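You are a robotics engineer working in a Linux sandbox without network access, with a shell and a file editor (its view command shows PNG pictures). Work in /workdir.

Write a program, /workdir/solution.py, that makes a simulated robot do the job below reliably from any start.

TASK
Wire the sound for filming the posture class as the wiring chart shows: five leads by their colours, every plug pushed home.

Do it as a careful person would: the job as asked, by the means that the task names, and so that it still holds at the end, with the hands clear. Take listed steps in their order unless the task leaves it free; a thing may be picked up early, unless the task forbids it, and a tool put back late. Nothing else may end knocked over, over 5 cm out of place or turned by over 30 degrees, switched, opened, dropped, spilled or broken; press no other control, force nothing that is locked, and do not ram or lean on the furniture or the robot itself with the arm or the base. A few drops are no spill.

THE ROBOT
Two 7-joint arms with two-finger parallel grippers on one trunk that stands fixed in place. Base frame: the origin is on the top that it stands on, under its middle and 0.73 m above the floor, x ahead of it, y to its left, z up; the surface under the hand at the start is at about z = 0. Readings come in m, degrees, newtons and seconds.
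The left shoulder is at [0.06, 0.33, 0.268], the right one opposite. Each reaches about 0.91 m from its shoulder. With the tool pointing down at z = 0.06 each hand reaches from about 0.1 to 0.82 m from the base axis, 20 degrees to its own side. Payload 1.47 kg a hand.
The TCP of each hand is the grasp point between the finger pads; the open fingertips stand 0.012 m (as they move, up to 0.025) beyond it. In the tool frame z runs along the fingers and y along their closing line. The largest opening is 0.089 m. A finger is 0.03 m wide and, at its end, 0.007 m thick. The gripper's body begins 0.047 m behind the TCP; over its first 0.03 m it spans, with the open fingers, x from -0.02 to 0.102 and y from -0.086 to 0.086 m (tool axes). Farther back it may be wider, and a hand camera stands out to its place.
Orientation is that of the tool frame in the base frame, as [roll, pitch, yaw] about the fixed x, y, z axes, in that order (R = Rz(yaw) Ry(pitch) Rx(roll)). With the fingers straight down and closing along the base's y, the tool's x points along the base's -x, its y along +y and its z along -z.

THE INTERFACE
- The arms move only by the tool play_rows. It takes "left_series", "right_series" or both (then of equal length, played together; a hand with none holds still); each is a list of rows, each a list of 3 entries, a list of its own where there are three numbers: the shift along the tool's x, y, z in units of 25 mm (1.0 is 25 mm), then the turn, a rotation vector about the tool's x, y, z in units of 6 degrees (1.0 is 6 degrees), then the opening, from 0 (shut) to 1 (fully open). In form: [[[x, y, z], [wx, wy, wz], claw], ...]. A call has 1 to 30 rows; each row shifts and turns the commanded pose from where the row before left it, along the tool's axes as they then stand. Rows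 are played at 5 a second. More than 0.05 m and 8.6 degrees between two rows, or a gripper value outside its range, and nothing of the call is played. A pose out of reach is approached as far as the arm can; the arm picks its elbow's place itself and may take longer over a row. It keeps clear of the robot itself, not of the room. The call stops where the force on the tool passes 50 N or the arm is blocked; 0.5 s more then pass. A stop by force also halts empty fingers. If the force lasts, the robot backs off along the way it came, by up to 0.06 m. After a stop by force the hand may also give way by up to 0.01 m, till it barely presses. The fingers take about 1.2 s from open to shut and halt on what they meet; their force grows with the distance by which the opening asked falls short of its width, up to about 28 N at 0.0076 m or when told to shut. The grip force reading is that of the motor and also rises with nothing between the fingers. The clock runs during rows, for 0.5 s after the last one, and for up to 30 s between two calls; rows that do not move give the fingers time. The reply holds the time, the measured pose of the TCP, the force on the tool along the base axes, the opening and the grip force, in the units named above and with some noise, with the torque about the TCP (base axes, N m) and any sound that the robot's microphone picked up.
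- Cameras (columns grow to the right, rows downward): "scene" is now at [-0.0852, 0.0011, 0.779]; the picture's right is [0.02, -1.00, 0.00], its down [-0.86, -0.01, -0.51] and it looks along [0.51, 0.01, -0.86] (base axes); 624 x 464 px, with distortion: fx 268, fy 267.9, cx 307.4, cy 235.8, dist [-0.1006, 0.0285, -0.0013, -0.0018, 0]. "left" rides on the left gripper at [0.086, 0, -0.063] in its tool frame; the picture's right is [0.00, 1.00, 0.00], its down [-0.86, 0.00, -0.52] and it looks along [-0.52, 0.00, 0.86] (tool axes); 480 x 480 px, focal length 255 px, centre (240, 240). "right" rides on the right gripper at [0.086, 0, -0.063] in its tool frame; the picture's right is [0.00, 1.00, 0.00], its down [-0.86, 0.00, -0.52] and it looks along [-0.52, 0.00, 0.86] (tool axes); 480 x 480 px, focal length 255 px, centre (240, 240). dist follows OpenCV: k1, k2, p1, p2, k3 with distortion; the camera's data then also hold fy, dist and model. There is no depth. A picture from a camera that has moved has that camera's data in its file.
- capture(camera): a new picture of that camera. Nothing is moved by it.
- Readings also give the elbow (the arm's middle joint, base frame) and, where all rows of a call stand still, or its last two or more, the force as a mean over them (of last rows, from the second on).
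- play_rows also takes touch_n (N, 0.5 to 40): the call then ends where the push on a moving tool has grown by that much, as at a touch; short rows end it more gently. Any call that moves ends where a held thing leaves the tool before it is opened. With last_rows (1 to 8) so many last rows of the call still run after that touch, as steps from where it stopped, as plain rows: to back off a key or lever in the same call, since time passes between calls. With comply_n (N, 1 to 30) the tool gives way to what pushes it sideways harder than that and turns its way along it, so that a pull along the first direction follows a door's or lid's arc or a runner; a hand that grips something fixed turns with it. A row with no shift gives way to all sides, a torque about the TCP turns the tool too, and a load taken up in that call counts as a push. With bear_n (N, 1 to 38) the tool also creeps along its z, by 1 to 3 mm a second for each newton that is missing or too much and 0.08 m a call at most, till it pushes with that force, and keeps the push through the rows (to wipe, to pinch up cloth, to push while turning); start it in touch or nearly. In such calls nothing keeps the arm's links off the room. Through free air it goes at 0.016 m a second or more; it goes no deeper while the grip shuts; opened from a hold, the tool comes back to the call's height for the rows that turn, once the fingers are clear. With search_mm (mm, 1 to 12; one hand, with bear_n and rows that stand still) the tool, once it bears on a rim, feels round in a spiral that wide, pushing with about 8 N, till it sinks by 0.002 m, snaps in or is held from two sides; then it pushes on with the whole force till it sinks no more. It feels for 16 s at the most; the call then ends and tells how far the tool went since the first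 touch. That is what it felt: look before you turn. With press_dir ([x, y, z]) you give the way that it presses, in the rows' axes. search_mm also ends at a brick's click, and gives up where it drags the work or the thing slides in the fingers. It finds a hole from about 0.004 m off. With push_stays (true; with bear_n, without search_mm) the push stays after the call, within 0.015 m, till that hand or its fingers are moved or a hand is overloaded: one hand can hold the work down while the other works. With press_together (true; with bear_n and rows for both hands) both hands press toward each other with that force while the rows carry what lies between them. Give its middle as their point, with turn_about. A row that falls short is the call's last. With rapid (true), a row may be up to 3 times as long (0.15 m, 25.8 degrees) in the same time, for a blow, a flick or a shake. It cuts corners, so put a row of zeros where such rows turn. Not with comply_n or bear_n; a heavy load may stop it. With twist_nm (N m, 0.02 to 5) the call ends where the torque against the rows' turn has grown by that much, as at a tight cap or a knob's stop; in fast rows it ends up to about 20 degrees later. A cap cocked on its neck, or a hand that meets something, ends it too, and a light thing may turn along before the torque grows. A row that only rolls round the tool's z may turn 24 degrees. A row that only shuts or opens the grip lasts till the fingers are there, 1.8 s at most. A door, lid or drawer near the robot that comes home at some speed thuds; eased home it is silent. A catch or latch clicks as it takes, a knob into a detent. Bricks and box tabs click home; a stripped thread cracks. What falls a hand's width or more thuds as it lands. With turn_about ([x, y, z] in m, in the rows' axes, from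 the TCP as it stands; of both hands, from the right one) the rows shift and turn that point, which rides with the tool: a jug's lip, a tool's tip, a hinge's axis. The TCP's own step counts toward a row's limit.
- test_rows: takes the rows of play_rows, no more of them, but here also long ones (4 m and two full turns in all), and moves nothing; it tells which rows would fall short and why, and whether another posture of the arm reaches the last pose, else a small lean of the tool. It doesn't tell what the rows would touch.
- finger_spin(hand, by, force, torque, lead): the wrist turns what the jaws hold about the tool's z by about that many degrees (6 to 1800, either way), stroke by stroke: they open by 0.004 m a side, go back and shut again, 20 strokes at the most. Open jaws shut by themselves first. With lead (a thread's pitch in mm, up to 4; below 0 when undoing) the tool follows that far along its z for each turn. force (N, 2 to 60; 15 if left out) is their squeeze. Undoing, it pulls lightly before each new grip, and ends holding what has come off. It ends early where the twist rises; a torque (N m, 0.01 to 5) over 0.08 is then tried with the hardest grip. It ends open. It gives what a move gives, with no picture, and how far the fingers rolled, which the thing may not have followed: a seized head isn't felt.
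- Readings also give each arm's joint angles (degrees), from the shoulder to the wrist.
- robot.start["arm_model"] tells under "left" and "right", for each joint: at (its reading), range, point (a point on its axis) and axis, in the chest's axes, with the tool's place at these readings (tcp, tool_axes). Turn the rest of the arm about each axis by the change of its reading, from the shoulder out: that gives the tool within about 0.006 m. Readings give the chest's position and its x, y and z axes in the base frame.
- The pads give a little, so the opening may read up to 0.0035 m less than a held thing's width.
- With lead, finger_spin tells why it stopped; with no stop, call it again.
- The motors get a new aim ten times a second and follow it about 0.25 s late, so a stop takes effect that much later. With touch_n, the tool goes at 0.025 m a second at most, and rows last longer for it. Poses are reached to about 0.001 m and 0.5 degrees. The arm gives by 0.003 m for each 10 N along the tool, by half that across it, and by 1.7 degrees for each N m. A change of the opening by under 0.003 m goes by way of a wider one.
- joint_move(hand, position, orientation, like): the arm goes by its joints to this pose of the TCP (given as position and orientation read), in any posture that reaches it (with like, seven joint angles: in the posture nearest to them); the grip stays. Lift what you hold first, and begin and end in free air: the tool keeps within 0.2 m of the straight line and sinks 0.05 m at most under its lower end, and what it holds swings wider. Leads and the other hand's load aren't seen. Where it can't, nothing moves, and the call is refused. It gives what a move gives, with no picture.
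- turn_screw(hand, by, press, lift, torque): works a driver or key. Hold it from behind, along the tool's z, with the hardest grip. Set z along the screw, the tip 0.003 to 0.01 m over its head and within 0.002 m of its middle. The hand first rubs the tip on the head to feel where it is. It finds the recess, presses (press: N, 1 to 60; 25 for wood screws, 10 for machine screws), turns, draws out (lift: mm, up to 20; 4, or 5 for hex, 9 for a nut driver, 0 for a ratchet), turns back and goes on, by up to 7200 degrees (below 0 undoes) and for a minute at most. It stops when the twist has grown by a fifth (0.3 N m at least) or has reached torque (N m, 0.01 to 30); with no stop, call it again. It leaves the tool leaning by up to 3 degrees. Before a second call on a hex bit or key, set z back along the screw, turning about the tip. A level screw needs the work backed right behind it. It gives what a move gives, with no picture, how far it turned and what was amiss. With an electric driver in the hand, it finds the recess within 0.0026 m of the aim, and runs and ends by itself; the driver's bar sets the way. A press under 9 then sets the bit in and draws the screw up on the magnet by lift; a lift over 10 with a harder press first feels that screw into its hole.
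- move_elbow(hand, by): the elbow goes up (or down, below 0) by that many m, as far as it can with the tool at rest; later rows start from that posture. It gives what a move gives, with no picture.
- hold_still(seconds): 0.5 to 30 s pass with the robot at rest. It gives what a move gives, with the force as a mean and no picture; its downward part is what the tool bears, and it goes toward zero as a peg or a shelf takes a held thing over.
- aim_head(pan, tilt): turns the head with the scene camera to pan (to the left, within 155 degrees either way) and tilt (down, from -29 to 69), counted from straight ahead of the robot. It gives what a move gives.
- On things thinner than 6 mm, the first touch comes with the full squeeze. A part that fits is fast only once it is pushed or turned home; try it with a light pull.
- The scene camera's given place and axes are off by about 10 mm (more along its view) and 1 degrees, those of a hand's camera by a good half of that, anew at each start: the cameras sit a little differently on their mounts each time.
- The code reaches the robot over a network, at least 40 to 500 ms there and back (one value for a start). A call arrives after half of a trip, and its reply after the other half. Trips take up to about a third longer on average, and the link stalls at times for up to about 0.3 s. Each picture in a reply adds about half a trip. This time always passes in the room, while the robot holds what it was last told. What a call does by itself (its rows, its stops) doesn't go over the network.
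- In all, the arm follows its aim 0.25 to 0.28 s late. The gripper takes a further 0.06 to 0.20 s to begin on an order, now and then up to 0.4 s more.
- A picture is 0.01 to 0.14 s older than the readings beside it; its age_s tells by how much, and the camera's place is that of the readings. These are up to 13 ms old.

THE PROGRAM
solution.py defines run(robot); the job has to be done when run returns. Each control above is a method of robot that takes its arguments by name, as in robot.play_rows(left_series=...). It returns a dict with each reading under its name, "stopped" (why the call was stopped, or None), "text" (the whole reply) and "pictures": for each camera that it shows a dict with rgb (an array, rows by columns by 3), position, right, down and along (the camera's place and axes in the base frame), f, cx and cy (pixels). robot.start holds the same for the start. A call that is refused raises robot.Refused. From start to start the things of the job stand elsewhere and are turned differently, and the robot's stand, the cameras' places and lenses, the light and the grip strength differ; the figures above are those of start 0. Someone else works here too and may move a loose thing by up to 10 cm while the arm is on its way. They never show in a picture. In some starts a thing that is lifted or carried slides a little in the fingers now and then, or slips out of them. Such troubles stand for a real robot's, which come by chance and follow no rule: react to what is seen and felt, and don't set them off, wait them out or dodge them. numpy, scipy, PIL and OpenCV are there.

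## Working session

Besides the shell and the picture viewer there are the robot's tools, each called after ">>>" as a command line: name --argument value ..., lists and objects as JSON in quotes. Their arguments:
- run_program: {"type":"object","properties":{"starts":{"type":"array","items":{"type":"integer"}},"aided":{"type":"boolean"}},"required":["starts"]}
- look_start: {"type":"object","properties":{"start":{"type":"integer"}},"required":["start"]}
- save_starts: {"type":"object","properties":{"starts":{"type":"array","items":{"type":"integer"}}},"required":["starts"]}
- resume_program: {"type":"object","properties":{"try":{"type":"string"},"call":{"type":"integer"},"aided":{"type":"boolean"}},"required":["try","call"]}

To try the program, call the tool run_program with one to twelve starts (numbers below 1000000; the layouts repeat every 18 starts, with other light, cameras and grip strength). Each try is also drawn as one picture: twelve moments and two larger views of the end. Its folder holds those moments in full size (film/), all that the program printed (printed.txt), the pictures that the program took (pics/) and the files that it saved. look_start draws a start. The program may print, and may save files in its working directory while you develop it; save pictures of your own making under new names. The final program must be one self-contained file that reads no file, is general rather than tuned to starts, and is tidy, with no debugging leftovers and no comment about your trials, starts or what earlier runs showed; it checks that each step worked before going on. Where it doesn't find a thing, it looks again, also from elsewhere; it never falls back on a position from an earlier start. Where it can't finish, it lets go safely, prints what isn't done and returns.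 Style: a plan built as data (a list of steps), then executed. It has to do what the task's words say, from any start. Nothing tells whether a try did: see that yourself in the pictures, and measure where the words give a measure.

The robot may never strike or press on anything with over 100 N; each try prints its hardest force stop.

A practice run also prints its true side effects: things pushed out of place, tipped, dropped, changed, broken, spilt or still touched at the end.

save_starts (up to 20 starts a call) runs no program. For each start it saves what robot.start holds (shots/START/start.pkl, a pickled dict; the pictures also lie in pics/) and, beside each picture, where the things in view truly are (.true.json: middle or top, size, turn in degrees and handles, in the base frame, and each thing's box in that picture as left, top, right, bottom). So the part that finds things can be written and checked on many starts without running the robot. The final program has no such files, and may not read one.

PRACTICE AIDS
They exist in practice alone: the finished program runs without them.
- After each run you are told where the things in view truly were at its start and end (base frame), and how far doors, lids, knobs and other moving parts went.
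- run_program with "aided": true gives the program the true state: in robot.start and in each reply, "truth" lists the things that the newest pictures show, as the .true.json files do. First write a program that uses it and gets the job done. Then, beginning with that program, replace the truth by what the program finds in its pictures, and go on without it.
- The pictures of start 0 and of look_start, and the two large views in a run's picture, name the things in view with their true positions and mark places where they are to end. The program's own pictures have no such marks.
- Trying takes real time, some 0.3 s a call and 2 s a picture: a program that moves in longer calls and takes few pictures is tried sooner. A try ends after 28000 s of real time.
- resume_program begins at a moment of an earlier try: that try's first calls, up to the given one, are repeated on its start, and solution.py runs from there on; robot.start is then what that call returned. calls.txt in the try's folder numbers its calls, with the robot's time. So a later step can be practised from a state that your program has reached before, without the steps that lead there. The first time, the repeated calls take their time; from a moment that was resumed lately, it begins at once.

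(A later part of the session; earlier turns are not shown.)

```bash
cd /workdir
cat runs/011*/log.txt | grep SETBACK | sed -E 's/(red|yellow|green|blue|purple)/X/; s/[0-9]+/N/; s/ of [A-Z ]+ is/ of S is/' | sort | uniq -c | sort -rn | head -14; head -42 runs/011_start0/log.txt | sed 's/Grasp(back=//; s/skew=//; s/lean=//; s/roll=//' | cut -c1-150
```

```text
     87 SETBACK the X plug cannot be made out in the fingers
     17 SETBACK the right arm has no clear way
     16 SETBACK the left arm has no clear way
     12 SETBACK not all of the sockets were found
      8 SETBACK there is no way to MUSIC with the plug as it is held
      6 SETBACK the right arm was stopped on its way: stopped (right hand): the force on the tool passed its limit at N N (the readings are from after the stop); the commanded pose is now the measuX one
      5 SETBACK no hand can get at the X plug
      4 SETBACK there is no way to MIC OUT with the plug as it is held
      3 SETBACK the hand met something over the X plug
      3 SETBACK no steady way to take the X plug was found
      2 SETBACK the right arm was stopped on its way: stopped (right hand): the held thing left the tool; the commanded pose is now the measuX one
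      1 SETBACK there is no way to SPKR with the plug as it is held
      1 SETBACK there is no way to SPKR IN with the plug as it is held
      1 SETBACK there is no way to CAM with the plug as it is held
stand (0.33, 0.25, 0.34) the right arm has no clear way
[array([ 3.8, -2.1,  3.1, -0.1,  0.2,  0.5]), array([ 0.1, -1.3, -0.2,  0.2, -0. , -0.2])]
{'red': [0.0, 0.23], 'yellow': [0.0, 0.18], 'green': [0.0, 0.36], 'blue': [0.01, 0.3], 'purple': [1.91, 0.31]}
== green MUSIC t 60.1
move [ 0.365 -0.343  0.006] -90 left 0.022, 10, 50, 0) 0 11.6
close 0.97 0.007
      true-est [-0.2  1.6  0. ] tilt 90 est 90.0
move [ 0.366 -0.344  0.006] -89 left 0.022, 20, 50, 0) 15 15.1
close 0.97 0.006
      true-est [-0.4  1.5  0. ] tilt 90 est 90.0
move [ 0.367 -0.343  0.006] -90 left 0.022, 10, 50, 0) 0 10.5
close 0.97 0.005
      true-est [-0.2  1.6  0. ] tilt 90 est 90.0
move [ 0.366 -0.344  0.006] -89 left 0.022, 20, 50, 0) 15 15.0
close 0.97 0.007
      true-est [-0.7  1.3  0. ] tilt 90 est 90.0
SETBACK no steady way to take the green plug was found
== green MUSIC t 116.2
move [ 0.366 -0.344  0.006] -90 left 0.022, 10, 50, 0) 0 11.6
close 0.96 0.007
      true-est [-0.6  1.1  0. ] tilt 90 est 90.0
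move [ 0.367 -0.343  0.006] -89 left 0.022, 10, 50, 0) 0 10.6
shut 0.0116 [0.4 0.1 0.2]
side view misfit 0.191
SETBACK the green plug cannot be made out in the fingers
lay [ 0.297 -0.364  0.006] -89
== green MUSIC t 197.5
move [ 0.299 -0.365  0.006] -80 left 0.022, 0, 50, 0) 15 12.0
close 0.95 0.007
      true-est [-0.5  0.8 -0. ] tilt 89 est 90.0
move [ 0.3   -0.365  0.006] -79 left 0.022, 0, 50, 0) 15 11.0
shut 0.0114 [ 0.5 -1.2 -0.1]
side view misfit 0.184
SETBACK the green plug cannot be made out in the fingers
lay [ 0.301 -0.364  0.006] -79
== green MUSIC t 276.5
move [ 0.3   -0.365  0.006] -80 left 0.022, -10, 50, 0) 30 12.8
close 0.91 0.007
      true-est [-0.1  0.9  1. ] tilt 85 est 90.0
move [ 0.301 -0.363  0.006] -76 left 0.022, 0, 50, 0) 30 11.9
close 0.97 0.005
      true-est [-0.2  1.2  1. ] tilt 85 est 90.0
```

```bash
cd /workdir && ls && wc -l src/*.py && cat src/p1.py
```

```text
__pycache__
build.py
kin.py
labels.pkl
lib0.py
log.txt
mt.py
off.py
pics
runs
shots
solution.py
src
start0
t1.py
t10.py
t2.py
t3.py
t4.py
t5.py
t6.py
t7.py
t8.py
t9.py
v
vu.py
   10 src/dev.py
  464 src/p1.py
  211 src/p2.py
  129 src/p3.py
  537 src/p4.py
   86 src/t_job.py
   31 src/t_survey.py
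 1468 total
"""Wires the sound for the posture class: five leads, each plug pushed home in its socket.

Each plug is taken from the table with a leaning hand, turned upright, measured in the fingers by
the other hand's camera, and pushed into its socket until it snaps in and stands a light pull.
Lengths are in metres and angles in degrees; a pose is a pair (position, rotation matrix).
"""
from dataclasses import dataclass, field
from itertools import islice, product

import cv2
import numpy as np
from PIL import Image, ImageDraw, ImageFont
from scipy.optimize import least_squares, linear_sum_assignment
from scipy.spatial.transform import Rotation

UP = np.array([0.0, 0.0, 1.0])
STILL = (np.zeros(3), np.zeros(3))
HANDS = ("left", "right")
FULL_GAP = 0.089
FINGER_END = 0.025
FINGER_HALF = 0.015
FINGER_THICK = 0.007
CAMERA_AT = np.array([0.086, 0.0, -0.063])
CAMERA_SLANT = 31.2
CARRY_HEIGHT = 0.165

BODY = 0.028
RELIEF = 0.010
RING_RADIUS = 0.0083
HOLE_RADII = (0.0022, 0.0036)
LABEL_AHEAD = 0.0162


@dataclass(frozen=True)
class Lead:
    """A lead's colour, and the size of the plugs at its ends."""
    colour: str
    hue: float
    saturation: float
    radius: float
    pin: float


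@dataclass(frozen=True)
class Panel:
    """What surrounds a socket: its height, its lettering's size, and blocks (from, to, half width, top) behind it."""
    top: float
    lettering: tuple
    blocks: tuple


RED = Lead("red", 3, 0.52, 0.0075, 0.030)
YELLOW = Lead("yellow", 51, 0.56, 0.006, 0.014)
GREEN = Lead("green", 124, 0.34, 0.006, 0.014)
BLUE = Lead("blue", 222, 0.44, 0.006, 0.014)
PURPLE = Lead("purple", 267, 0.35, 0.0075, 0.030)
LEADS = (RED, YELLOW, GREEN, BLUE, PURPLE)

MIXER_BLOCKS = ((-0.025, 0.086, 0.024, 0.049), (0.03, 0.086, 0.024, 0.06))
PANELS = {
    "MIC OUT": Panel(0.0427, (0.031, 0.0056), ((-0.025, 0.086, 0.035, 0.043), (0.025, 0.086, 0.025, 0.186))),
    "CLIP OUT": Panel(0.0388, (0.031, 0.005), ((-0.025, 0.076, 0.035, 0.039), (0.055, 0.076, 0.035, 0.116))),
    "MUSIC OUT": Panel(0.0327, (0.031, 0.0042), ((-0.025, 0.076, 0.031, 0.033), (0.04, 0.076, 0.031, 0.11))),
    "CAM IN": Panel(0.031, (0.029, 0.0058), ((-0.025, 0.086, 0.034, 0.031), (0.022, 0.086, 0.042, 0.115))),
    "SPKR IN": Panel(0.071, (0.031, 0.0056), ((-0.026, 0.076, 0.036, 0.071), (0.035, 0.076, 0.02, 0.082))),
    "CLIP": Panel(0.0489, (0.019, 0.0058), MIXER_BLOCKS),
    "MIC": Panel(0.0489, (0.015, 0.0058), MIXER_BLOCKS),
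    "MUSIC": Panel(0.0489, (0.0265, 0.0058), MIXER_BLOCKS),
    "SPKR": Panel(0.0489, (0.0225, 0.0058), MIXER_BLOCKS),
    "CAM": Panel(0.0489, (0.0185, 0.0058), MIXER_BLOCKS),
}


@dataclass
class Socket:
    label: str
    place: np.ndarray
    turn: float
    lead: Lead = None
    home: bool = False
    failed_approaches: list = field(default_factory=list)


@dataclass
class Plug:
    """The shoulder is the middle of the body's front face; the direction is that of the pin."""
    lead: Lead
    shoulder: np.ndarray
    direction: np.ndarray

    def at(self, along):
        return self.shoulder + np.multiply.outer(along, self.direction)

    def carried(self, before, after):
        """The plug, had it gone with a hand from one pose to another."""
        R = after[1] @ before[1].T
        return Plug(self.lead, after[0] + R @ (self.shoulder - before[0]), R @ self.direction)


@dataclass
class Hold:
    """What a hand has taken: the plug as it lay, the hand's pose there, and the gap that the fingers shut to."""
    plug: Plug
    pose: tuple
    gap: float


class Setback(Exception):
    """A step did not work out; the message says what was seen or felt."""


class Refusal(Setback):
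    """The robot would not carry out a call."""


# ---------------------------------------------------------------- geometry

def norm(v):
    return np.linalg.norm(v, axis=-1)


def unit(v):
    return v / norm(v)[..., None]


def dot(a, b):
    return np.sum(a * b, axis=-1)


def apply(R, v):
    return (R @ np.asarray(v, float)[..., None])[..., 0]


def inverse(R):
    return np.swapaxes(R, -1, -2)


def wrap(degrees):
    return (degrees + 180) % 360 - 180


def heading(azimuth):
    a = np.radians(azimuth)
    return np.stack([np.cos(a), np.sin(a), 0 * a], axis=-1)


def azimuth_of(v):
    return np.degrees(np.arctan2(v[..., 1], v[..., 0]))


def axis_rotation(axis, radians):
    a = np.asarray(radians, float)[..., None, None]
    K = np.cross(np.eye(3), np.asarray(axis, float)[..., None, :])
    return np.eye(3) + np.sin(a) * K + (1 - np.cos(a)) * (K @ K)


def angle_about(axis, a, b):
    """The turn about the axis that brings a towards b, in radians."""
    return np.arctan2(dot(axis, np.cross(a, b)), dot(a, b) - dot(a, axis) * dot(b, axis))


def angles_for_dot(axis, a, b, value):
    """Both turns of a about the axis after which its product with b has that value."""
    fixed = dot(a, axis) * dot(b, axis)
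    c, s = dot(a, b) - fixed, dot(b, np.cross(axis, a))
    with np.errstate(invalid="ignore", divide="ignore"):
        spread = np.arccos((value - fixed) / np.hypot(c, s))
    return np.stack([np.arctan2(s, c) + spread, np.arctan2(s, c) - spread])


def leaning(azimuth, lean):
    """A hand with its camera on the azimuth's side, the fingers leaning that way from straight down."""
    d, a = heading(azimuth), np.radians(lean)
    x, z = d * np.cos(a) + UP * np.sin(a), d * np.sin(a) - UP * np.cos(a)
    return np.stack([x, np.cross(z, x), z], axis=1)


def shifted(pose, by):
    return pose[0] + by, pose[1]


def box_distance(points, boxes):
    """Distance of each point to the nearest upright box (x, y, azimuth, half length, half width, top)."""
    boxes = np.asarray(boxes, float)
    dx, dy = points[..., None, 0] - boxes[:, 0], points[..., None, 1] - boxes[:, 1]
    c, s = np.cos(np.radians(boxes[:, 2])), np.sin(np.radians(boxes[:, 2]))
    u = np.maximum(np.abs(dx * c + dy * s) - boxes[:, 3], 0)
    v = np.maximum(np.abs(dy * c - dx * s) - boxes[:, 4], 0)
    w = np.maximum(points[..., None, 2] - boxes[:, 5], 0)
    return np.sqrt((u * u + v * v + w * w).min(axis=-1))


# ---------------------------------------------------------------- the arms

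def hand_balls(gap):
    """Balls (x, y, z, radius) in the tool frame that cover the gripper, its camera and the wrist."""
    balls = [(0.094, 0, -0.082, 0.022), (0.058, 0, -0.11, 0.016), (-0.04, 0, -0.105, 0.028),
             (0, 0, -0.068, 0.023), (0, 0, -0.165, 0.047), (0, 0, -0.205, 0.055), (0, 0, -0.247, 0.06)]
    for side in (-1, 1):
        pad = side * gap / 2
        balls += [(x, pad + side * 0.0035, 0.0215, 0.004) for x in (-0.0115, 0, 0.0115)]
        balls += [(x, pad + side * 0.006, z, 0.008) for x in (-0.008, 0.008) for z in (0.008, -0.008)]
        balls += [(x, pad + side * y, z, 0.009) for x in (-0.007, 0.007) for y, z in ((0.012, -0.022), (0.026, -0.037))]
        balls += [(0, pad + side * 0.029, -0.056, 0.014)]
        balls += [(0, side * 0.029, z, r) for z, r in ((-0.068, 0.024), (-0.095, 0.029), (-0.125, 0.034))]
    return np.array(balls, float)


class Linkage:
    """Forward and inverse kinematics of one arm, from the model that the robot gives."""

    LINK_RADII = np.array([0.065, 0.065, 0.065, 0.08, 0.065, 0.06, 0.055, 0.05, 0.055])

    def __init__(self, model, chest):
        self.at = np.array(model["at"])
        self.low, self.high = np.array(model["range"]).T
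        self.points = np.array(model["point"]) + chest
        self.axes = unit(np.array(model["axis"]))
        self.tcp = np.array(model["tcp"]) + chest
        self.tool = np.array(model["tool_axes"]).T
        self.shoulder = self.points[0]

    def frames(self, q):
        turns = np.radians(q - self.at)
        R, p, frames = np.eye(3), np.zeros(3), []
        for j, (axis, point) in enumerate(zip(self.axes, self.points)):
            step = axis_rotation(axis, turns[..., j])
            p, R = p + apply(R, point - apply(step, point)), R @ step
            frames.append((p, R))
        return frames

    def pose(self, q):
        p, R = self.frames(q)[6]
        return p + apply(R, self.tcp), R @ self.tool

    def balls(self, q, gap):
        """Centres and radii of balls over the links (first) and the hand, for postures q."""
        frames = self.frames(q)
        upper, elbow, wrist = (frames[j][0] + apply(frames[j][1], self.points[j]) for j in (2, 3, 4))
        forearm = apply(frames[4][1], self.axes[4])
        forearm = forearm * np.sign(dot(forearm, elbow - wrist))[..., None]
        links = [self.shoulder + (upper - self.shoulder) * part for part in (0.35, 0.7, 1.0)] + [elbow]
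        links += [wrist + forearm * back for back in (0.3, 0.22, 0.15, 0.075, 0.0)]
        hand = hand_balls(gap)
        p, R = frames[6]
        on_hand = p[..., None, :] + (self.tcp + hand[:, :3] @ self.tool.T) @ inverse(R)
        return np.concatenate([np.stack(links, axis=-2), on_hand], axis=-2), np.r_[self.LINK_RADII, hand[:, 3]]

    def postures(self, pose):
        """The postures that reach the pose, solved in closed form for each angle of the last joint."""
        a, elbow, wrist = self.axes, self.points[3], self.points[4]
        t7 = np.radians(np.arange(self.low[6], self.high[6], 3.0) - self.at[6])
        whole = pose[1] @ self.tool.T
        G = whole @ axis_rotation(a[6], -t7)
        reach = pose[0] + whole @ (self.points[6] - self.tcp) + apply(G, wrist - self.points[6]) - self.shoulder
        fore, upper = wrist - elbow, self.shoulder - elbow
        t4 = angles_for_dot(a[3], fore, upper, (fore @ fore + upper @ upper - dot(reach, reach)) / 2)
        R4 = axis_rotation(a[3], t4)
        aim = axis_rotation(unit(unit(apply(R4, fore) - upper) + unit(reach)), np.pi)
        swivel = angles_for_dot(unit(reach), apply(aim @ R4, a[4]), apply(G, a[5]), 0.0)
        R3 = axis_rotation(unit(reach), swivel) @ aim
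        rest = inverse(R3 @ R4) @ G
        t5 = angle_about(a[4], a[5], apply(rest, a[5]))
        t6 = -angle_about(a[5], a[4], apply(inverse(rest), a[4]))
        t2 = angles_for_dot(a[1], a[2], a[0], dot(apply(R3, a[2]), a[0]))
        R2 = axis_rotation(a[1], t2)
        t1 = angle_about(a[0], apply(R2, a[2]), apply(R3, a[2]))
        t3 = angle_about(a[2], a[1], apply(inverse(axis_rotation(a[0], t1) @ R2) @ R3, a[1]))
        q = np.degrees(np.stack(np.broadcast_arrays(t1, t2, t3, t4, t5, t6, t7), axis=-1)).reshape(-1, 7)
        middle = (self.low + self.high) / 2
        q = wrap(q + self.at - middle) + middle
        usable = np.all((q > self.low + 6) & (q < self.high - 6), axis=1)
        return q[usable & (q[:, 5] > 10) & (np.abs(q[:, [0, 2, 4]]).max(axis=1) < 140)]

    def strain(self, q):
        """How awkward a posture is: twisted, or near the end of a joint."""
        margin = np.minimum(q - self.low, self.high - q)
        twist = (q[..., 2] / 60) ** 2 + (q[..., 4] / 80) ** 2 + (q[..., 1] / 90) ** 2
        return twist + 6 * np.exp(-margin / 12).sum(axis=-1) + 6 * np.exp(-np.abs(q[..., 5]) / 15)


class Arm:
    """One arm with its gripper and camera; long moves are planned by joints, short ones are straight."""

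    TRUNK = [(-0.02, 0, 0, 0.03, 0.03, 0.9), (0.0, 0, 0, 0.09, 0.03, 0.13), (0.02, 0, 0, 0.05, 0.05, 0.07)]
    PARKED = np.array([-65.0, -20, 0, 125, 0, 76, 0])

    def __init__(self, cell, name):
        start = cell.robot.start
        self.cell, self.name, self.side = cell, name, 1 if name == "left" else -1
        self.linkage = Linkage(start["arm_model"][name], UP * start["chest position"][2])
        self.opening = min(self.gap, FULL_GAP)
        self.mount, self.white = np.zeros(6), np.ones(3)
        self.holding = None

    def reading(self, what):
        return np.array(self.cell.reading[f"{self.name}_{what}"])

    @property
    def pose(self):
        return self.reading("position"), Rotation.from_euler("xyz", self.reading("orientation"), degrees=True).as_matrix()

    @property
    def joints(self):
        return self.reading("joint angles")

    @property
    def gap(self):
        return float(self.reading("finger_gap"))

    @property
    def other(self):
        return self.cell.arms[HANDS[self.side > 0]]

    def clearance(self, q, gap=None, other_at=None):
        """For postures q: the room left to the things on the table, and to the robot itself."""
        centres, radii = self.linkage.balls(q, self.gap if gap is None else gap)
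        links = len(Linkage.LINK_RADII)
        spare = np.where(np.arange(len(radii)) < links, 0.03, 0.0)
        things = box_distance(centres, self.cell.obstacles()) - radii - spare
        big = radii > 0.02
        things[..., big] = np.minimum(things, centres[..., 2] - radii - spare)[..., big]
        x, y, z = self.linkage.shoulder
        robot = box_distance(centres, self.TRUNK + [(x, -y, 0, 0.065, 0.065, z + 0.06)]) - radii
        own = box_distance(centres[..., links - 2:, :], [(x, y, 0, 0, 0, z)]) - radii[links - 2:] - 0.06
        theirs, their_radii = self.other.linkage.balls(self.other.joints if other_at is None else other_at, self.other.gap)
        mine, coarse = radii > 0.0075, their_radii > 0.0075
        apart = norm(centres[..., mine, None, :] - theirs[coarse]) - radii[mine, None] - their_radii[coarse] - 0.015
        return things.min(axis=-1), np.minimum.reduce([robot.min(axis=-1), own.min(axis=-1), apart.min(axis=(-1, -2))])

    def options(self, pose, margin=0.02, **setting):
        """The clear postures at a pose, with their costs."""
        q = self.linkage.postures(pose)
        if not len(q):
            return q, np.zeros(0)
        q = q[np.argsort(self.linkage.strain(q))][:120][::1 + (len(q) > 60)]
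        things, robot = self.clearance(q, **setting)
        clear = (things > margin) & (robot > 0.005)
        return q[clear], (self.linkage.strain(q) + 3 * np.exp(-np.maximum(robot, 0) / 0.025))[clear]

    def line_is_clear(self, a, b, margin):
        q = a + (b - a) * np.linspace(0, 1, int(np.abs(b - a).max() / 3) + 3)[:, None]
        things, robot = self.clearance(q)
        return (things.min() > min(margin, things[0] - 0.002, things[-1] - 0.002)
                and robot.min() > min(0.005, robot[0] - 0.002))

    def swing(self, q):
        """Goes to a posture in a straight line of the joints, in stretches short enough to stay on it."""
        first = self.joints
        count = int(np.max(np.abs(q - first) / ([65] * 6 + [150]))) + 1
        for i in range(1, count + 1):
            like = first + (q - first) * i / count
            p, R = self.linkage.pose(like)
            self.cell.call("joint_move", hand=self.name, position=p.tolist(), like=like.tolist(),
                           orientation=Rotation.from_matrix(R).as_euler("xyz", degrees=True).tolist())
            if self.cell.reading["stopped"]:
                raise Setback(f"the {self.name} arm was stopped on its way: {self.cell.reading['stopped']}")

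    def ways(self, goals):
        """Clear ways from the present posture to any of the goals: first the direct ones, then detours."""
        for goal in goals:
            if self.line_is_clear(self.joints, goal, 0.02):
                yield [goal]
        chance = np.random.default_rng(0)
        for spread in (12, 25, 45):
            for goal in goals[:3]:
                now = self.joints
                vias = now + (goal - now) * chance.uniform(0.1, 0.9, (80, 1)) + chance.normal(0, spread, (80, 7))
                vias = np.clip(vias, self.linkage.low + 10, self.linkage.high - 10)
                things, robot = self.clearance(vias)
                vias = vias[(things > 0.04) & (robot > 0.02) & (vias[:, 5] > 15)]
                for via in vias[np.argsort(norm(vias - now) + norm(vias - goal))][:20]:
                    if self.line_is_clear(self.joints, via, 0.02) and self.line_is_clear(via, goal, 0.02):
                        yield [via, goal]

    def travel(self, goals):
        """Goes through free air to one of these postures, the earlier ones preferred."""
        for way in islice(self.ways(goals), 6):
            try:
                for q in way:
                    self.swing(q)
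                return
            except Refusal:
                continue
        raise Setback(f"the {self.name} arm has no clear way")

    def follow(self, chain):
        """Goes through postures that lie close together."""
        for q in chain:
            try:
                self.swing(q)
            except Refusal:
                if self.slide(self.linkage.pose(q)):
                    raise Setback(f"the {self.name} arm was stopped on its way") from None

    def go(self, pose, margin=0.02):
        q, costs = self.options(pose, margin)
        self.travel(q[np.argsort(costs + norm(q - self.joints) / 150)][:30:4])

    def route(self, stops, first=None, **setting):
        """The cheapest smooth chain of postures through stops of (pose, margin), and its cost."""
        last, total, stages = first, np.zeros(1), []
        for pose, margin in stops:
            q, costs = self.options(pose, margin, **setting)
            if not len(q):
                return None, np.inf
            step = np.zeros((len(q), 1, 7)) if last is None else q[:, None] - last.reshape(-1, 7)
            sums = total + np.where(np.abs(step).max(axis=-1) < 60, dot(step, step) / 80 ** 2, np.inf)
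            stages.append((q, sums.argmin(axis=1)))
            last, total = q, sums.min(axis=1) + 2 * costs / len(stops)
        i, chain = total.argmin(), []
        for q, before in reversed(stages):
            chain.insert(0, q[i])
            i = before[i]
        return (chain, total.min()) if np.isfinite(total.min()) else (None, np.inf)

    def play(self, rows, **limits):
        """Plays rows of (shift, turn) in the tool's axes; tells whether something stopped them."""
        series = [[(np.asarray(shift) / 0.025).tolist(), (np.asarray(turn) / 6).tolist(), self.opening / FULL_GAP]
                  for shift, turn in rows]
        return bool(self.cell.call("play_rows", **{f"{self.name}_series": series}, **limits)["stopped"])

    def slide(self, pose, step=0.02, **limits):
        """Moves straight to a pose nearby; tells whether something stopped the hand."""
        p, R = self.pose
        turn = Rotation.from_matrix(R.T @ pose[1]).as_rotvec(degrees=True)
        count = int(np.clip(np.ceil(max(norm(pose[0] - p) / step, norm(turn) / 5)), 1, 30))
        along = [R @ Rotation.from_rotvec(turn * i / count, degrees=True).as_matrix() for i in range(count)]
        return self.play([(Ri.T @ (pose[0] - p) / count, turn / count) for Ri in along], **limits)

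    def set_gap(self, gap):
        if gap != self.opening:
            self.opening = gap
            self.play([STILL])

    def check_hold(self):
        if self.holding and self.gap < self.holding.gap - 0.003:
            raise Setback(f"the {self.holding.plug.lead.colour} plug has slipped from the pads")

    def let_go(self, gap):
        self.holding = None
        self.set_gap(gap)
        self.rise(CARRY_HEIGHT)

    def look(self):
        return View(self.cell.call("capture", camera=self.name)["pictures"][self.name], self)

    def rise(self, height):
        p, R = self.pose
        if p[2] < height - 0.005:
            self.slide((p + UP * (height - p[2]), R))

    def park(self):
        """Takes the arm up and out to its own side, away from the other's work."""
        if np.abs(self.joints[:6] - self.PARKED[:6]).max() > 8:
            self.travel([np.r_[self.PARKED[:6], np.clip(self.joints[6], -160, 160)]])


def camera_pose(place, azimuth, tilt):
    """The hand's pose with its camera at that place, looking towards the azimuth, tilted from straight down."""
    R = leaning(azimuth + 180, CAMERA_SLANT - tilt)
    return np.asarray(place, float) - R @ CAMERA_AT, R
```

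```bash
cd /workdir && cat src/p2.py src/p3.py
```

```text
# ---------------------------------------------------------------- pictures

class View:
    """A hand camera's picture; its pose includes the arm's present estimate of the camera's mounting error."""

    def __init__(self, picture, arm):
        self.arm, self.rgb = arm, np.asarray(picture["rgb"])
        self.given_place = np.array(picture["position"], float)
        self.given_axes = np.stack([picture["right"], picture["down"], picture["along"]], axis=1).astype(float)
        self.focal, self.middle = picture["f"], np.array([picture["cx"], picture["cy"]])
        self.hand_pose, self.gap = arm.pose, arm.gap
        self.tints = {}

    def mounted(self, mount=None):
        mount = self.arm.mount if mount is None else mount
        return self.given_place + self.given_axes @ mount[:3], self.given_axes @ Rotation.from_rotvec(mount[3:]).as_matrix()

    @property
    def place(self):
        return self.mounted()[0]

    def project(self, points, mount=None):
        """Column and row of points, counted from the middle of the first pixel."""
        place, axes = self.mounted(mount)
        local = (points - place) @ axes
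        return self.focal * local[..., :2] / np.maximum(local[..., 2:], 1e-3) + self.middle - 0.5

    def ray(self, pixel):
        return unit(self.mounted()[1] @ np.r_[(pixel + 0.5 - self.middle) / self.focal, 1.0])

    def at_height(self, pixel, z):
        ray = self.ray(pixel)
        return self.place + ray * (z - self.place[2]) / ray[2]

    def sees(self, points, border=5):
        pixels = self.project(points)
        return np.all((pixels > border) & (pixels < np.array(self.rgb.shape[1::-1]) - 1 - border), axis=-1)

    def sample(self, image, points, outside=0.0):
        pixels = self.project(points).astype(np.float32)
        return cv2.remap(image, pixels[..., 0], pixels[..., 1], cv2.INTER_LINEAR,
                         borderMode=cv2.BORDER_CONSTANT, borderValue=outside)

    @property
    def grey(self):
        return self.rgb.astype(np.float32).mean(axis=2)

    def tint(self, lead):
        """How fully each pixel has the lead's colour, from 0 to 1."""
        if lead not in self.tints:
            rgb = cv2.GaussianBlur(self.rgb.astype(np.float32), (0, 0), 0.6) / self.arm.white.astype(np.float32)
            chroma = rgb @ np.exp(1j * np.radians(np.array([0, 120, 240]) - lead.hue)).astype(np.complex64)
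            pure = chroma.real - 3.5 * np.maximum(np.abs(chroma.imag) - 0.14 * chroma.real - 3, 0)
            self.tints[lead] = np.clip((pure / (rgb.max(axis=2) + 25) / lead.saturation - 0.15) / 0.7, 0, 1)
        return self.tints[lead]

    def unhidden(self, holder=None):
        """1 where no finger covers the picture, else 0: the camera's own fingers, and the near one of a holder."""
        fingers = [(self.hand_pose, self.gap, side) for side in (-1, 1)]
        if holder not in (None, self.arm):
            p, R = holder.pose
            fingers.append(((p, R), holder.gap, np.sign(dot(self.place - p, R[:, 1]))))
        mask = np.ones(self.rgb.shape[:2], np.float32)
        for (p, R), gap, side in fingers:
            for xs, ys, zs in (((-0.016, 0.016), (0, 0.009), (-0.02, 0.026)), ((-0.018, 0.018), (0.002, 0.042), (-0.06, -0.018))):
                corners = np.array([(x, side * (gap / 2 + y), z) for x, y, z in product(xs, ys, zs)])
                pixels = np.round(self.project(p + corners @ R.T)).astype(np.int32)
                cv2.fillConvexPoly(mask, cv2.convexHull(pixels), 0.0)
        return mask


def sheet(centre, ahead, left, half_length, half_width, step):
    """Points of a flat sheet: the rows run against the first direction, the columns against the second."""
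    rows, columns = (step * np.arange(round(half / step), -round(half / step) - 1, -1) for half in (half_length, half_width))
    return centre + rows[:, None, None] * ahead + columns[None, :, None] * left


def level_grid(centre, half_length, half_width, step, azimuth=0.0):
    return sheet(centre, heading(azimuth), heading(azimuth + 90), half_length, half_width, step)


def correlation(image, pattern, least_contrast):
    """Normalised correlation with a pattern of odd size, centred on each pixel; low where the image is flat."""
    pattern = (pattern - pattern.mean()) / pattern.std() / pattern.size
    size = pattern.shape[::-1]
    variance = cv2.blur(image * image, size) - cv2.blur(image, size) ** 2
    return cv2.filter2D(image, -1, pattern.astype(np.float32)) / np.sqrt(np.maximum(variance, least_contrast ** 2))


def peaks(score, least, apart):
    """Local maxima as (row, column, value), to a fraction of a pixel, best first."""
    tops = (score == cv2.dilate(score, np.ones((apart, apart), np.uint8))) & (score > least)
    found = []
    for i, j in np.argwhere(tops[1:-1, 1:-1]) + 1:
        offsets = [(a - c) / (2 * min(a - 2 * b + c, -1e-9)) for a, b, c in (score[i - 1:i + 2, j], score[i, j - 1:j + 2])]
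        found.append((i + offsets[0], j + offsets[1], float(score[i, j])))
    return sorted(found, key=lambda peak: -peak[2])


def grid_point(grid, row, column):
    return grid[0, 0] + (grid[1, 0] - grid[0, 0]) * row + (grid[0, 1] - grid[0, 0]) * column


def colour_cast(views):
    """The colour of the pale table in these pictures, relative to grey."""
    pixels = np.concatenate([view.rgb[:270:4, ::4].reshape(-1, 3) for view in views]).astype(float)
    brightness = pixels.mean(axis=1)
    pale = (brightness > np.median(brightness)) & (pixels.max(axis=1) < 250)
    return np.median(pixels[pale] / brightness[pale, None], axis=0) if pale.any() else np.ones(3)


# ---------------------------------------------------------------- sockets

def find_rings(view, centre, half_length, half_width, scales=(1.0,), least=0.84):
    """Pixels of the white socket rings that show about a level area, best first."""
    step = 0.0006
    grid = level_grid(centre, half_length + 0.014, half_width + 0.014, step)
    image = view.sample(view.grey, grid)
    score = np.zeros_like(image)
    for scale in scales:
        half = round(1.35 * RING_RADIUS * scale / step)
        r = np.hypot(*np.mgrid[-half:half + 1, -half:half + 1]) * step / scale
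        for hole in HOLE_RADII:
            ring = np.clip((RING_RADIUS - r) / 0.0016 + 0.5, 0, 1) * np.clip((r - hole) / 0.0016 + 0.5, 0, 1)
            score = np.maximum(score, correlation(image, ring, 12))
    spots = [grid_point(grid, row, column) for row, column, _ in peaks(score, least, 21)]
    return [view.project(spot) for spot in spots if view.sees(spot, 14)]


def nearest_point(places, rays):
    across = np.eye(3) - rays[:, :, None] * rays[:, None, :]
    return np.linalg.solve(across.sum(axis=0) + 1e-9 * np.eye(3), apply(across, places).sum(axis=0))


def group_sightings(sightings, tolerance, least_views):
    """Sorts (view, pixel) sightings into groups whose rays meet in one point on top of a device."""
    places = np.array([view.place for view, _ in sightings])
    rays = np.array([view.ray(pixel) for view, pixel in sightings])
    heights = np.arange(0.02, 0.1, tolerance / 3)
    trials = (places[:, None] + rays[:, None] * ((heights - places[:, 2:]) / rays[:, 2:])[..., None]).reshape(-1, 3)
    misses = norm(np.cross(trials[:, None] - places, rays))
    groups = []
    while True:
        best = np.maximum(1 - (misses / tolerance) ** 2, 0).sum(axis=1).argmax()
        members = {}
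        for i in np.argsort(-misses[best]):
            if misses[best, i] < tolerance:
                members[sightings[i][0]] = i
        chosen = list(members.values())
        if len(chosen) < least_views:
            return groups
        misses[:, chosen] = np.inf
        if norm(np.cross(rays[chosen][:, None], rays[chosen])).max() > 0.2:
            groups.append((nearest_point(places[chosen], rays[chosen]), [sightings[i] for i in chosen]))


def calibrate(arms, groups):
    """Fits both cameras' mounting errors and the rings' places to the sightings; gives the typical miss in pixels."""
    by_view = {}
    for k, (_, sightings) in enumerate(groups):
        for view, pixel in sightings:
            by_view.setdefault(view, []).append((k, *pixel))
    by_view = {view: np.array(rows) for view, rows in by_view.items()}

    def misses(x):
        mounts, points = dict(zip(arms, x[:12].reshape(2, 6))), x[12:].reshape(-1, 3)
        errors = [view.project(points[rows[:, 0].astype(int)], mounts[view.arm]) - rows[:, 1:] for view, rows in by_view.items()]
        return np.r_[np.concatenate(errors).ravel() / 0.25, x[:12] / np.tile([0.008] * 3 + [0.015] * 3, 2)]

    guess = np.concatenate([arm.mount for arm in arms] + [point for point, _ in groups])
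    fit = least_squares(misses, guess, loss="soft_l1", x_scale=0.001, max_nfev=60)
    for arm, mount in zip(arms, fit.x[:12].reshape(2, 6)):
        arm.mount = mount
    return np.median(np.abs(fit.fun[:-12])) * 0.25


def label_pattern(label, step):
    """The word as it is printed before its socket, white on black."""
    sheet = Image.new("L", (400, 80))
    ImageDraw.Draw(sheet).text((10, 10), label, fill=255, font=ImageFont.load_default(48), stroke_width=1)
    width, height = PANELS[label].lettering
    word = np.asarray(sheet.crop(sheet.getbbox()).resize((round(width / step), round(height / step)), Image.BOX), np.float32)
    rows, columns = (round(size / step) + 1 - have for size, have in zip((0.009, 0.036), word.shape))
    word = np.pad(word, ((rows // 2, rows - rows // 2), (columns // 2, columns - columns // 2)))
    return cv2.GaussianBlur(word, (0, 0), 0.0007 / step)


def read_label(place, views, labels):
    """For each label: how well it matches the print before the ring, and the device's turn at the best match."""
    step, turns = 0.0005, np.arange(-60, 61, 2.5)
    patterns, greys = [label_pattern(label, step) for label in labels], [view.grey for view in views]
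    scores = []
    for turn in turns:
        grid = level_grid(place - heading(turn) * LABEL_AHEAD, 0.005, 0.019, step, turn)
        strip = np.mean([view.sample(grey, grid) for view, grey in zip(views, greys)], axis=0)
        scores.append([cv2.matchTemplate(strip, pattern, cv2.TM_CCOEFF_NORMED).max() for pattern in patterns])
    return np.max(scores, axis=0), turns[np.argmax(scores, axis=0)]


def name_sockets(groups, labels):
    """Gives each label the ring whose print and height suit it, where there is one."""
    if not groups:
        return {}
    readings = [read_label(place, [view for view, _ in sightings], labels) for place, sightings in groups]
    tops = np.array([PANELS[label].top for label in labels])
    merit = np.array([match - np.minimum(np.abs(place[2] - tops) / 0.02, 1) for (match, _), (place, _) in zip(readings, groups)])
    merit = np.maximum(merit, 0.25)
    return {labels[j]: Socket(labels[j], groups[i][0], readings[i][1][j])
            for i, j in zip(*linear_sum_assignment(-merit)) if merit[i, j] > 0.25}


# ---------------------------------------------------------------- plugs

def match_plug(view, tint, lead, spot, normal, directions):
    """The plug near the spot, square to the normal and in one of the directions, that best suits the colour."""
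    r = lead.radius
    t, u = np.meshgrid(np.arange(0.012, -0.0461, -0.001), np.abs(np.arange(-0.016, 0.0161, 0.001)), indexing="ij")
    inside = [(t < -0.001) & (t > -BODY / 2) & (u < r - 0.001), (t < -BODY / 2) & (t > -BODY) & (u < r - 0.001),
              (t < -BODY - 0.003) & (u < 0.002)]
    outside = [(t > 0.003) & (u < r), (t < 0) & (t > -BODY) & (u > r + 0.003), (t < -BODY - 0.006) & (u > 0.0055) & (u < r + 0.004)]
    pattern = sum(sign * zone / zone.sum() for sign, zones in ((1, inside), (-1, outside)) for zone in zones) / 3
    best = -np.inf, None
    for direction in directions:
        grid = sheet(spot, direction, np.cross(normal, direction), 0.046, 0.026, 0.001)
        _, score, _, (j, i) = cv2.minMaxLoc(cv2.matchTemplate(view.sample(tint, grid), pattern.astype(np.float32), cv2.TM_CCORR))
        if score > best[0]:
            best = score, Plug(lead, grid[i + 12, j + 16], direction)
    return best


def lying_plugs(view, lead):
    """Plugs of the lead that seem to lie on the table in this picture, as (score, plug)."""
    tint, unhidden = view.tint(lead), view.unhidden()
    table = level_grid(np.array([0.24, 0, lead.radius]), 0.36, 0.64, 0.002)
    steep = norm((table - view.place)[..., :2]) < 1.2 * view.place[2]
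    plump = cv2.GaussianBlur(view.sample(tint, table), (0, 0), lead.radius / 0.003) * steep
    found = []
    for row, column, _ in peaks(plump, 0.55, 9)[:30]:
        score, plug = match_plug(view, tint, lead, grid_point(table, row, column), UP, heading(np.arange(0, 360, 10.0)))
        if score > 0.6 and view.sample(unhidden, plug.at(np.linspace(-0.04, 0.008, 7))[None]).min() > 0.5:
            found.append((score, plug))
    return found


def outline_distance(view, pixels, plug, stretch, radius):
    """How far each pixel lies outside the picture of a stretch of the plug's axis, thickened to a cylinder."""
    ends = plug.at(np.array(stretch))
    across = unit(np.cross(plug.direction, ends[0] - view.place))
    circle = np.radians(np.arange(0, 360, 7.5))[:, None]
    rim = radius * (np.cos(circle) * across + np.sin(circle) * np.cross(plug.direction, across))
    outline = view.project(ends[:, None] + rim).reshape(-1, 2)
    (x0, y0), (x1, y1) = view.project(ends[0] + rim[0]), view.project(ends[1] + rim[0])
    (x2, y2), (x3, y3) = view.project(ends[0] - rim[0]), view.project(ends[1] - rim[0])
    sides = np.array([np.arctan2(x1 - x0, y0 - y1), np.arctan2(x3 - x2, y2 - y3)])
    angles = np.r_[sides, sides + np.pi, sides.mean() + circle[::2, 0]]
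    normals = np.stack([np.cos(angles), np.sin(angles)])
    return (pixels @ normals - (outline @ normals).max(axis=0)).max(axis=1)


def fit_plug(guess, views, leeway, holder=None):
    """Fits the plug's outline to its colour in the pictures; gives the plug and how much of the colour is amiss.

    The leeway says how freely the fit may leave the guess: along, sideways, upwards, in yaw and in pitch.
    """
    lead, plug = guess.lead, guess
    side = np.cross(UP, guess.direction) if holder is None else holder.pose[1][:, 1]
    side = unit(side - dot(side, guess.direction) * guess.direction)
    axes = np.stack([guess.direction, side, np.cross(guess.direction, side)], axis=1)

    def moved(x):
        return Plug(lead, guess.shoulder + axes @ x[:3], unit(axes @ np.r_[1, x[3:5]]))

    def patch(view, reach):
        corners = view.project(plug.at(np.array([-BODY - RELIEF, 0])))
        scale = view.focal / norm(plug.shoulder - view.place)
        border = 1.5 * scale * (lead.radius + reach)
        low, high = np.clip([corners.min(axis=0) - border, corners.max(axis=0) + border], 0, len(view.rgb) - 1).astype(int)
        pixels = np.mgrid[low[0]:high[0] + 1, low[1]:high[1] + 1].reshape(2, -1).T
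        columns, rows = pixels.T
        others = sum(view.tint(other)[rows, columns] for other in LEADS if other != lead)
        use = (view.unhidden(holder)[rows, columns] > 0) & (others < 0.25)
        use &= outline_distance(view, pixels, plug, (-BODY, 0), lead.radius) < scale * reach + 1
        if dot(view.place - plug.shoulder, plug.direction) > 0:
            use &= outline_distance(view, pixels, plug, (0, lead.pin), lead.radius / 3) > 1.5
        return view, pixels[use], view.tint(lead)[rows, columns][use]

    def misses(x, softness):
        trial, errors = moved(x), []
        for (view, pixels, tint), swell in zip(patches, x[5:]):
            outside = np.minimum(outline_distance(view, pixels, trial, (-BODY, 0), lead.radius),
                                 outline_distance(view, pixels, trial, (-BODY - RELIEF, -BODY), lead.radius * 0.55))
            errors.append(0.5 - 0.5 * np.tanh((outside - swell * 1000) / softness) - tint)
        return np.concatenate(errors + [x[:5] / leeway, x[5:] * 2000])

    x = np.zeros(5 + len(views))
    for reach, softness in ((0.006, 2.5), (0.003, 1.2)):
        patches = [patch(view, reach) for view in views]
        if min(len(pixels) for _, pixels, _ in patches) < 60:
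            return guess, 1.0
        fit = least_squares(misses, x, args=(softness,), x_scale=[0.001] * 3 + [0.05] * 2 + [0.001] * len(views), max_nfev=12)
        x, plug = fit.x, moved(fit.x)
    return plug, float(np.mean(fit.fun ** 2))


def held_plug(holder, guess, views):
    """The plug in the holder's fingers and its misfit, from the holder's own picture and one from the side."""
    if len(views) < 2:
        return fit_plug(guess, views, np.array([0.01, 0.003, 0.0001, 0.002, 0.002]), holder)
    side, closing = views[1], holder.pose[1][:, 1]
    tint = np.where(side.unhidden(holder) > 0, side.tint(guess.lead), np.float32(0.5))
    directions = apply(axis_rotation(closing, np.radians(np.arange(-60, 61, 5.0))), guess.direction)
    _, found = match_plug(side, tint, guess.lead, guess.at(-0.016), closing, directions)
    fits = [fit_plug(start, views, np.array([0.01, 0.003, 0.01, 0.002, 0.5]), holder) for start in (guess, found)]
    return min(fits, key=lambda fit: fit[1])


def covered(views, points, plug=None, leads=LEADS):
    """For table points: how surely a cable lies there in every picture that shows them, the plug itself aside."""
    result = np.full(points.shape[:-1], np.inf)
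    for view in views:
        colour = sum(view.sample(view.tint(lead), points) for lead in leads)
        if plug is not None:
            pixels = view.project(points).reshape(-1, 2)
            own = np.minimum(outline_distance(view, pixels, plug, (-BODY, 0), plug.lead.radius + 0.002),
                             outline_distance(view, pixels, plug, (-BODY - RELIEF, -BODY), 0.0055))
            colour = colour - (own < 0.5).reshape(colour.shape) * view.sample(view.tint(plug.lead), points)
        result = np.where(view.sample(view.unhidden(), points) > 0.5, np.minimum(result, colour), result)
    return np.where(np.isfinite(result), np.clip(2.5 * result - 0.5, 0, 1), 0.0)


def overlaid(views, lead):
    """How much of the lead runs under other leads: their colours where its own has a short gap."""
    total = 0.0
    for view in views:
        own = (view.tint(lead) > 0.3).astype(np.uint8)
        gaps = cv2.morphologyEx(own, cv2.MORPH_CLOSE, cv2.getStructuringElement(cv2.MORPH_ELLIPSE, (13, 13))) - own
        total += sum((view.tint(other) * gaps)[:275].sum() for other in LEADS if other != lead)
    return total
```

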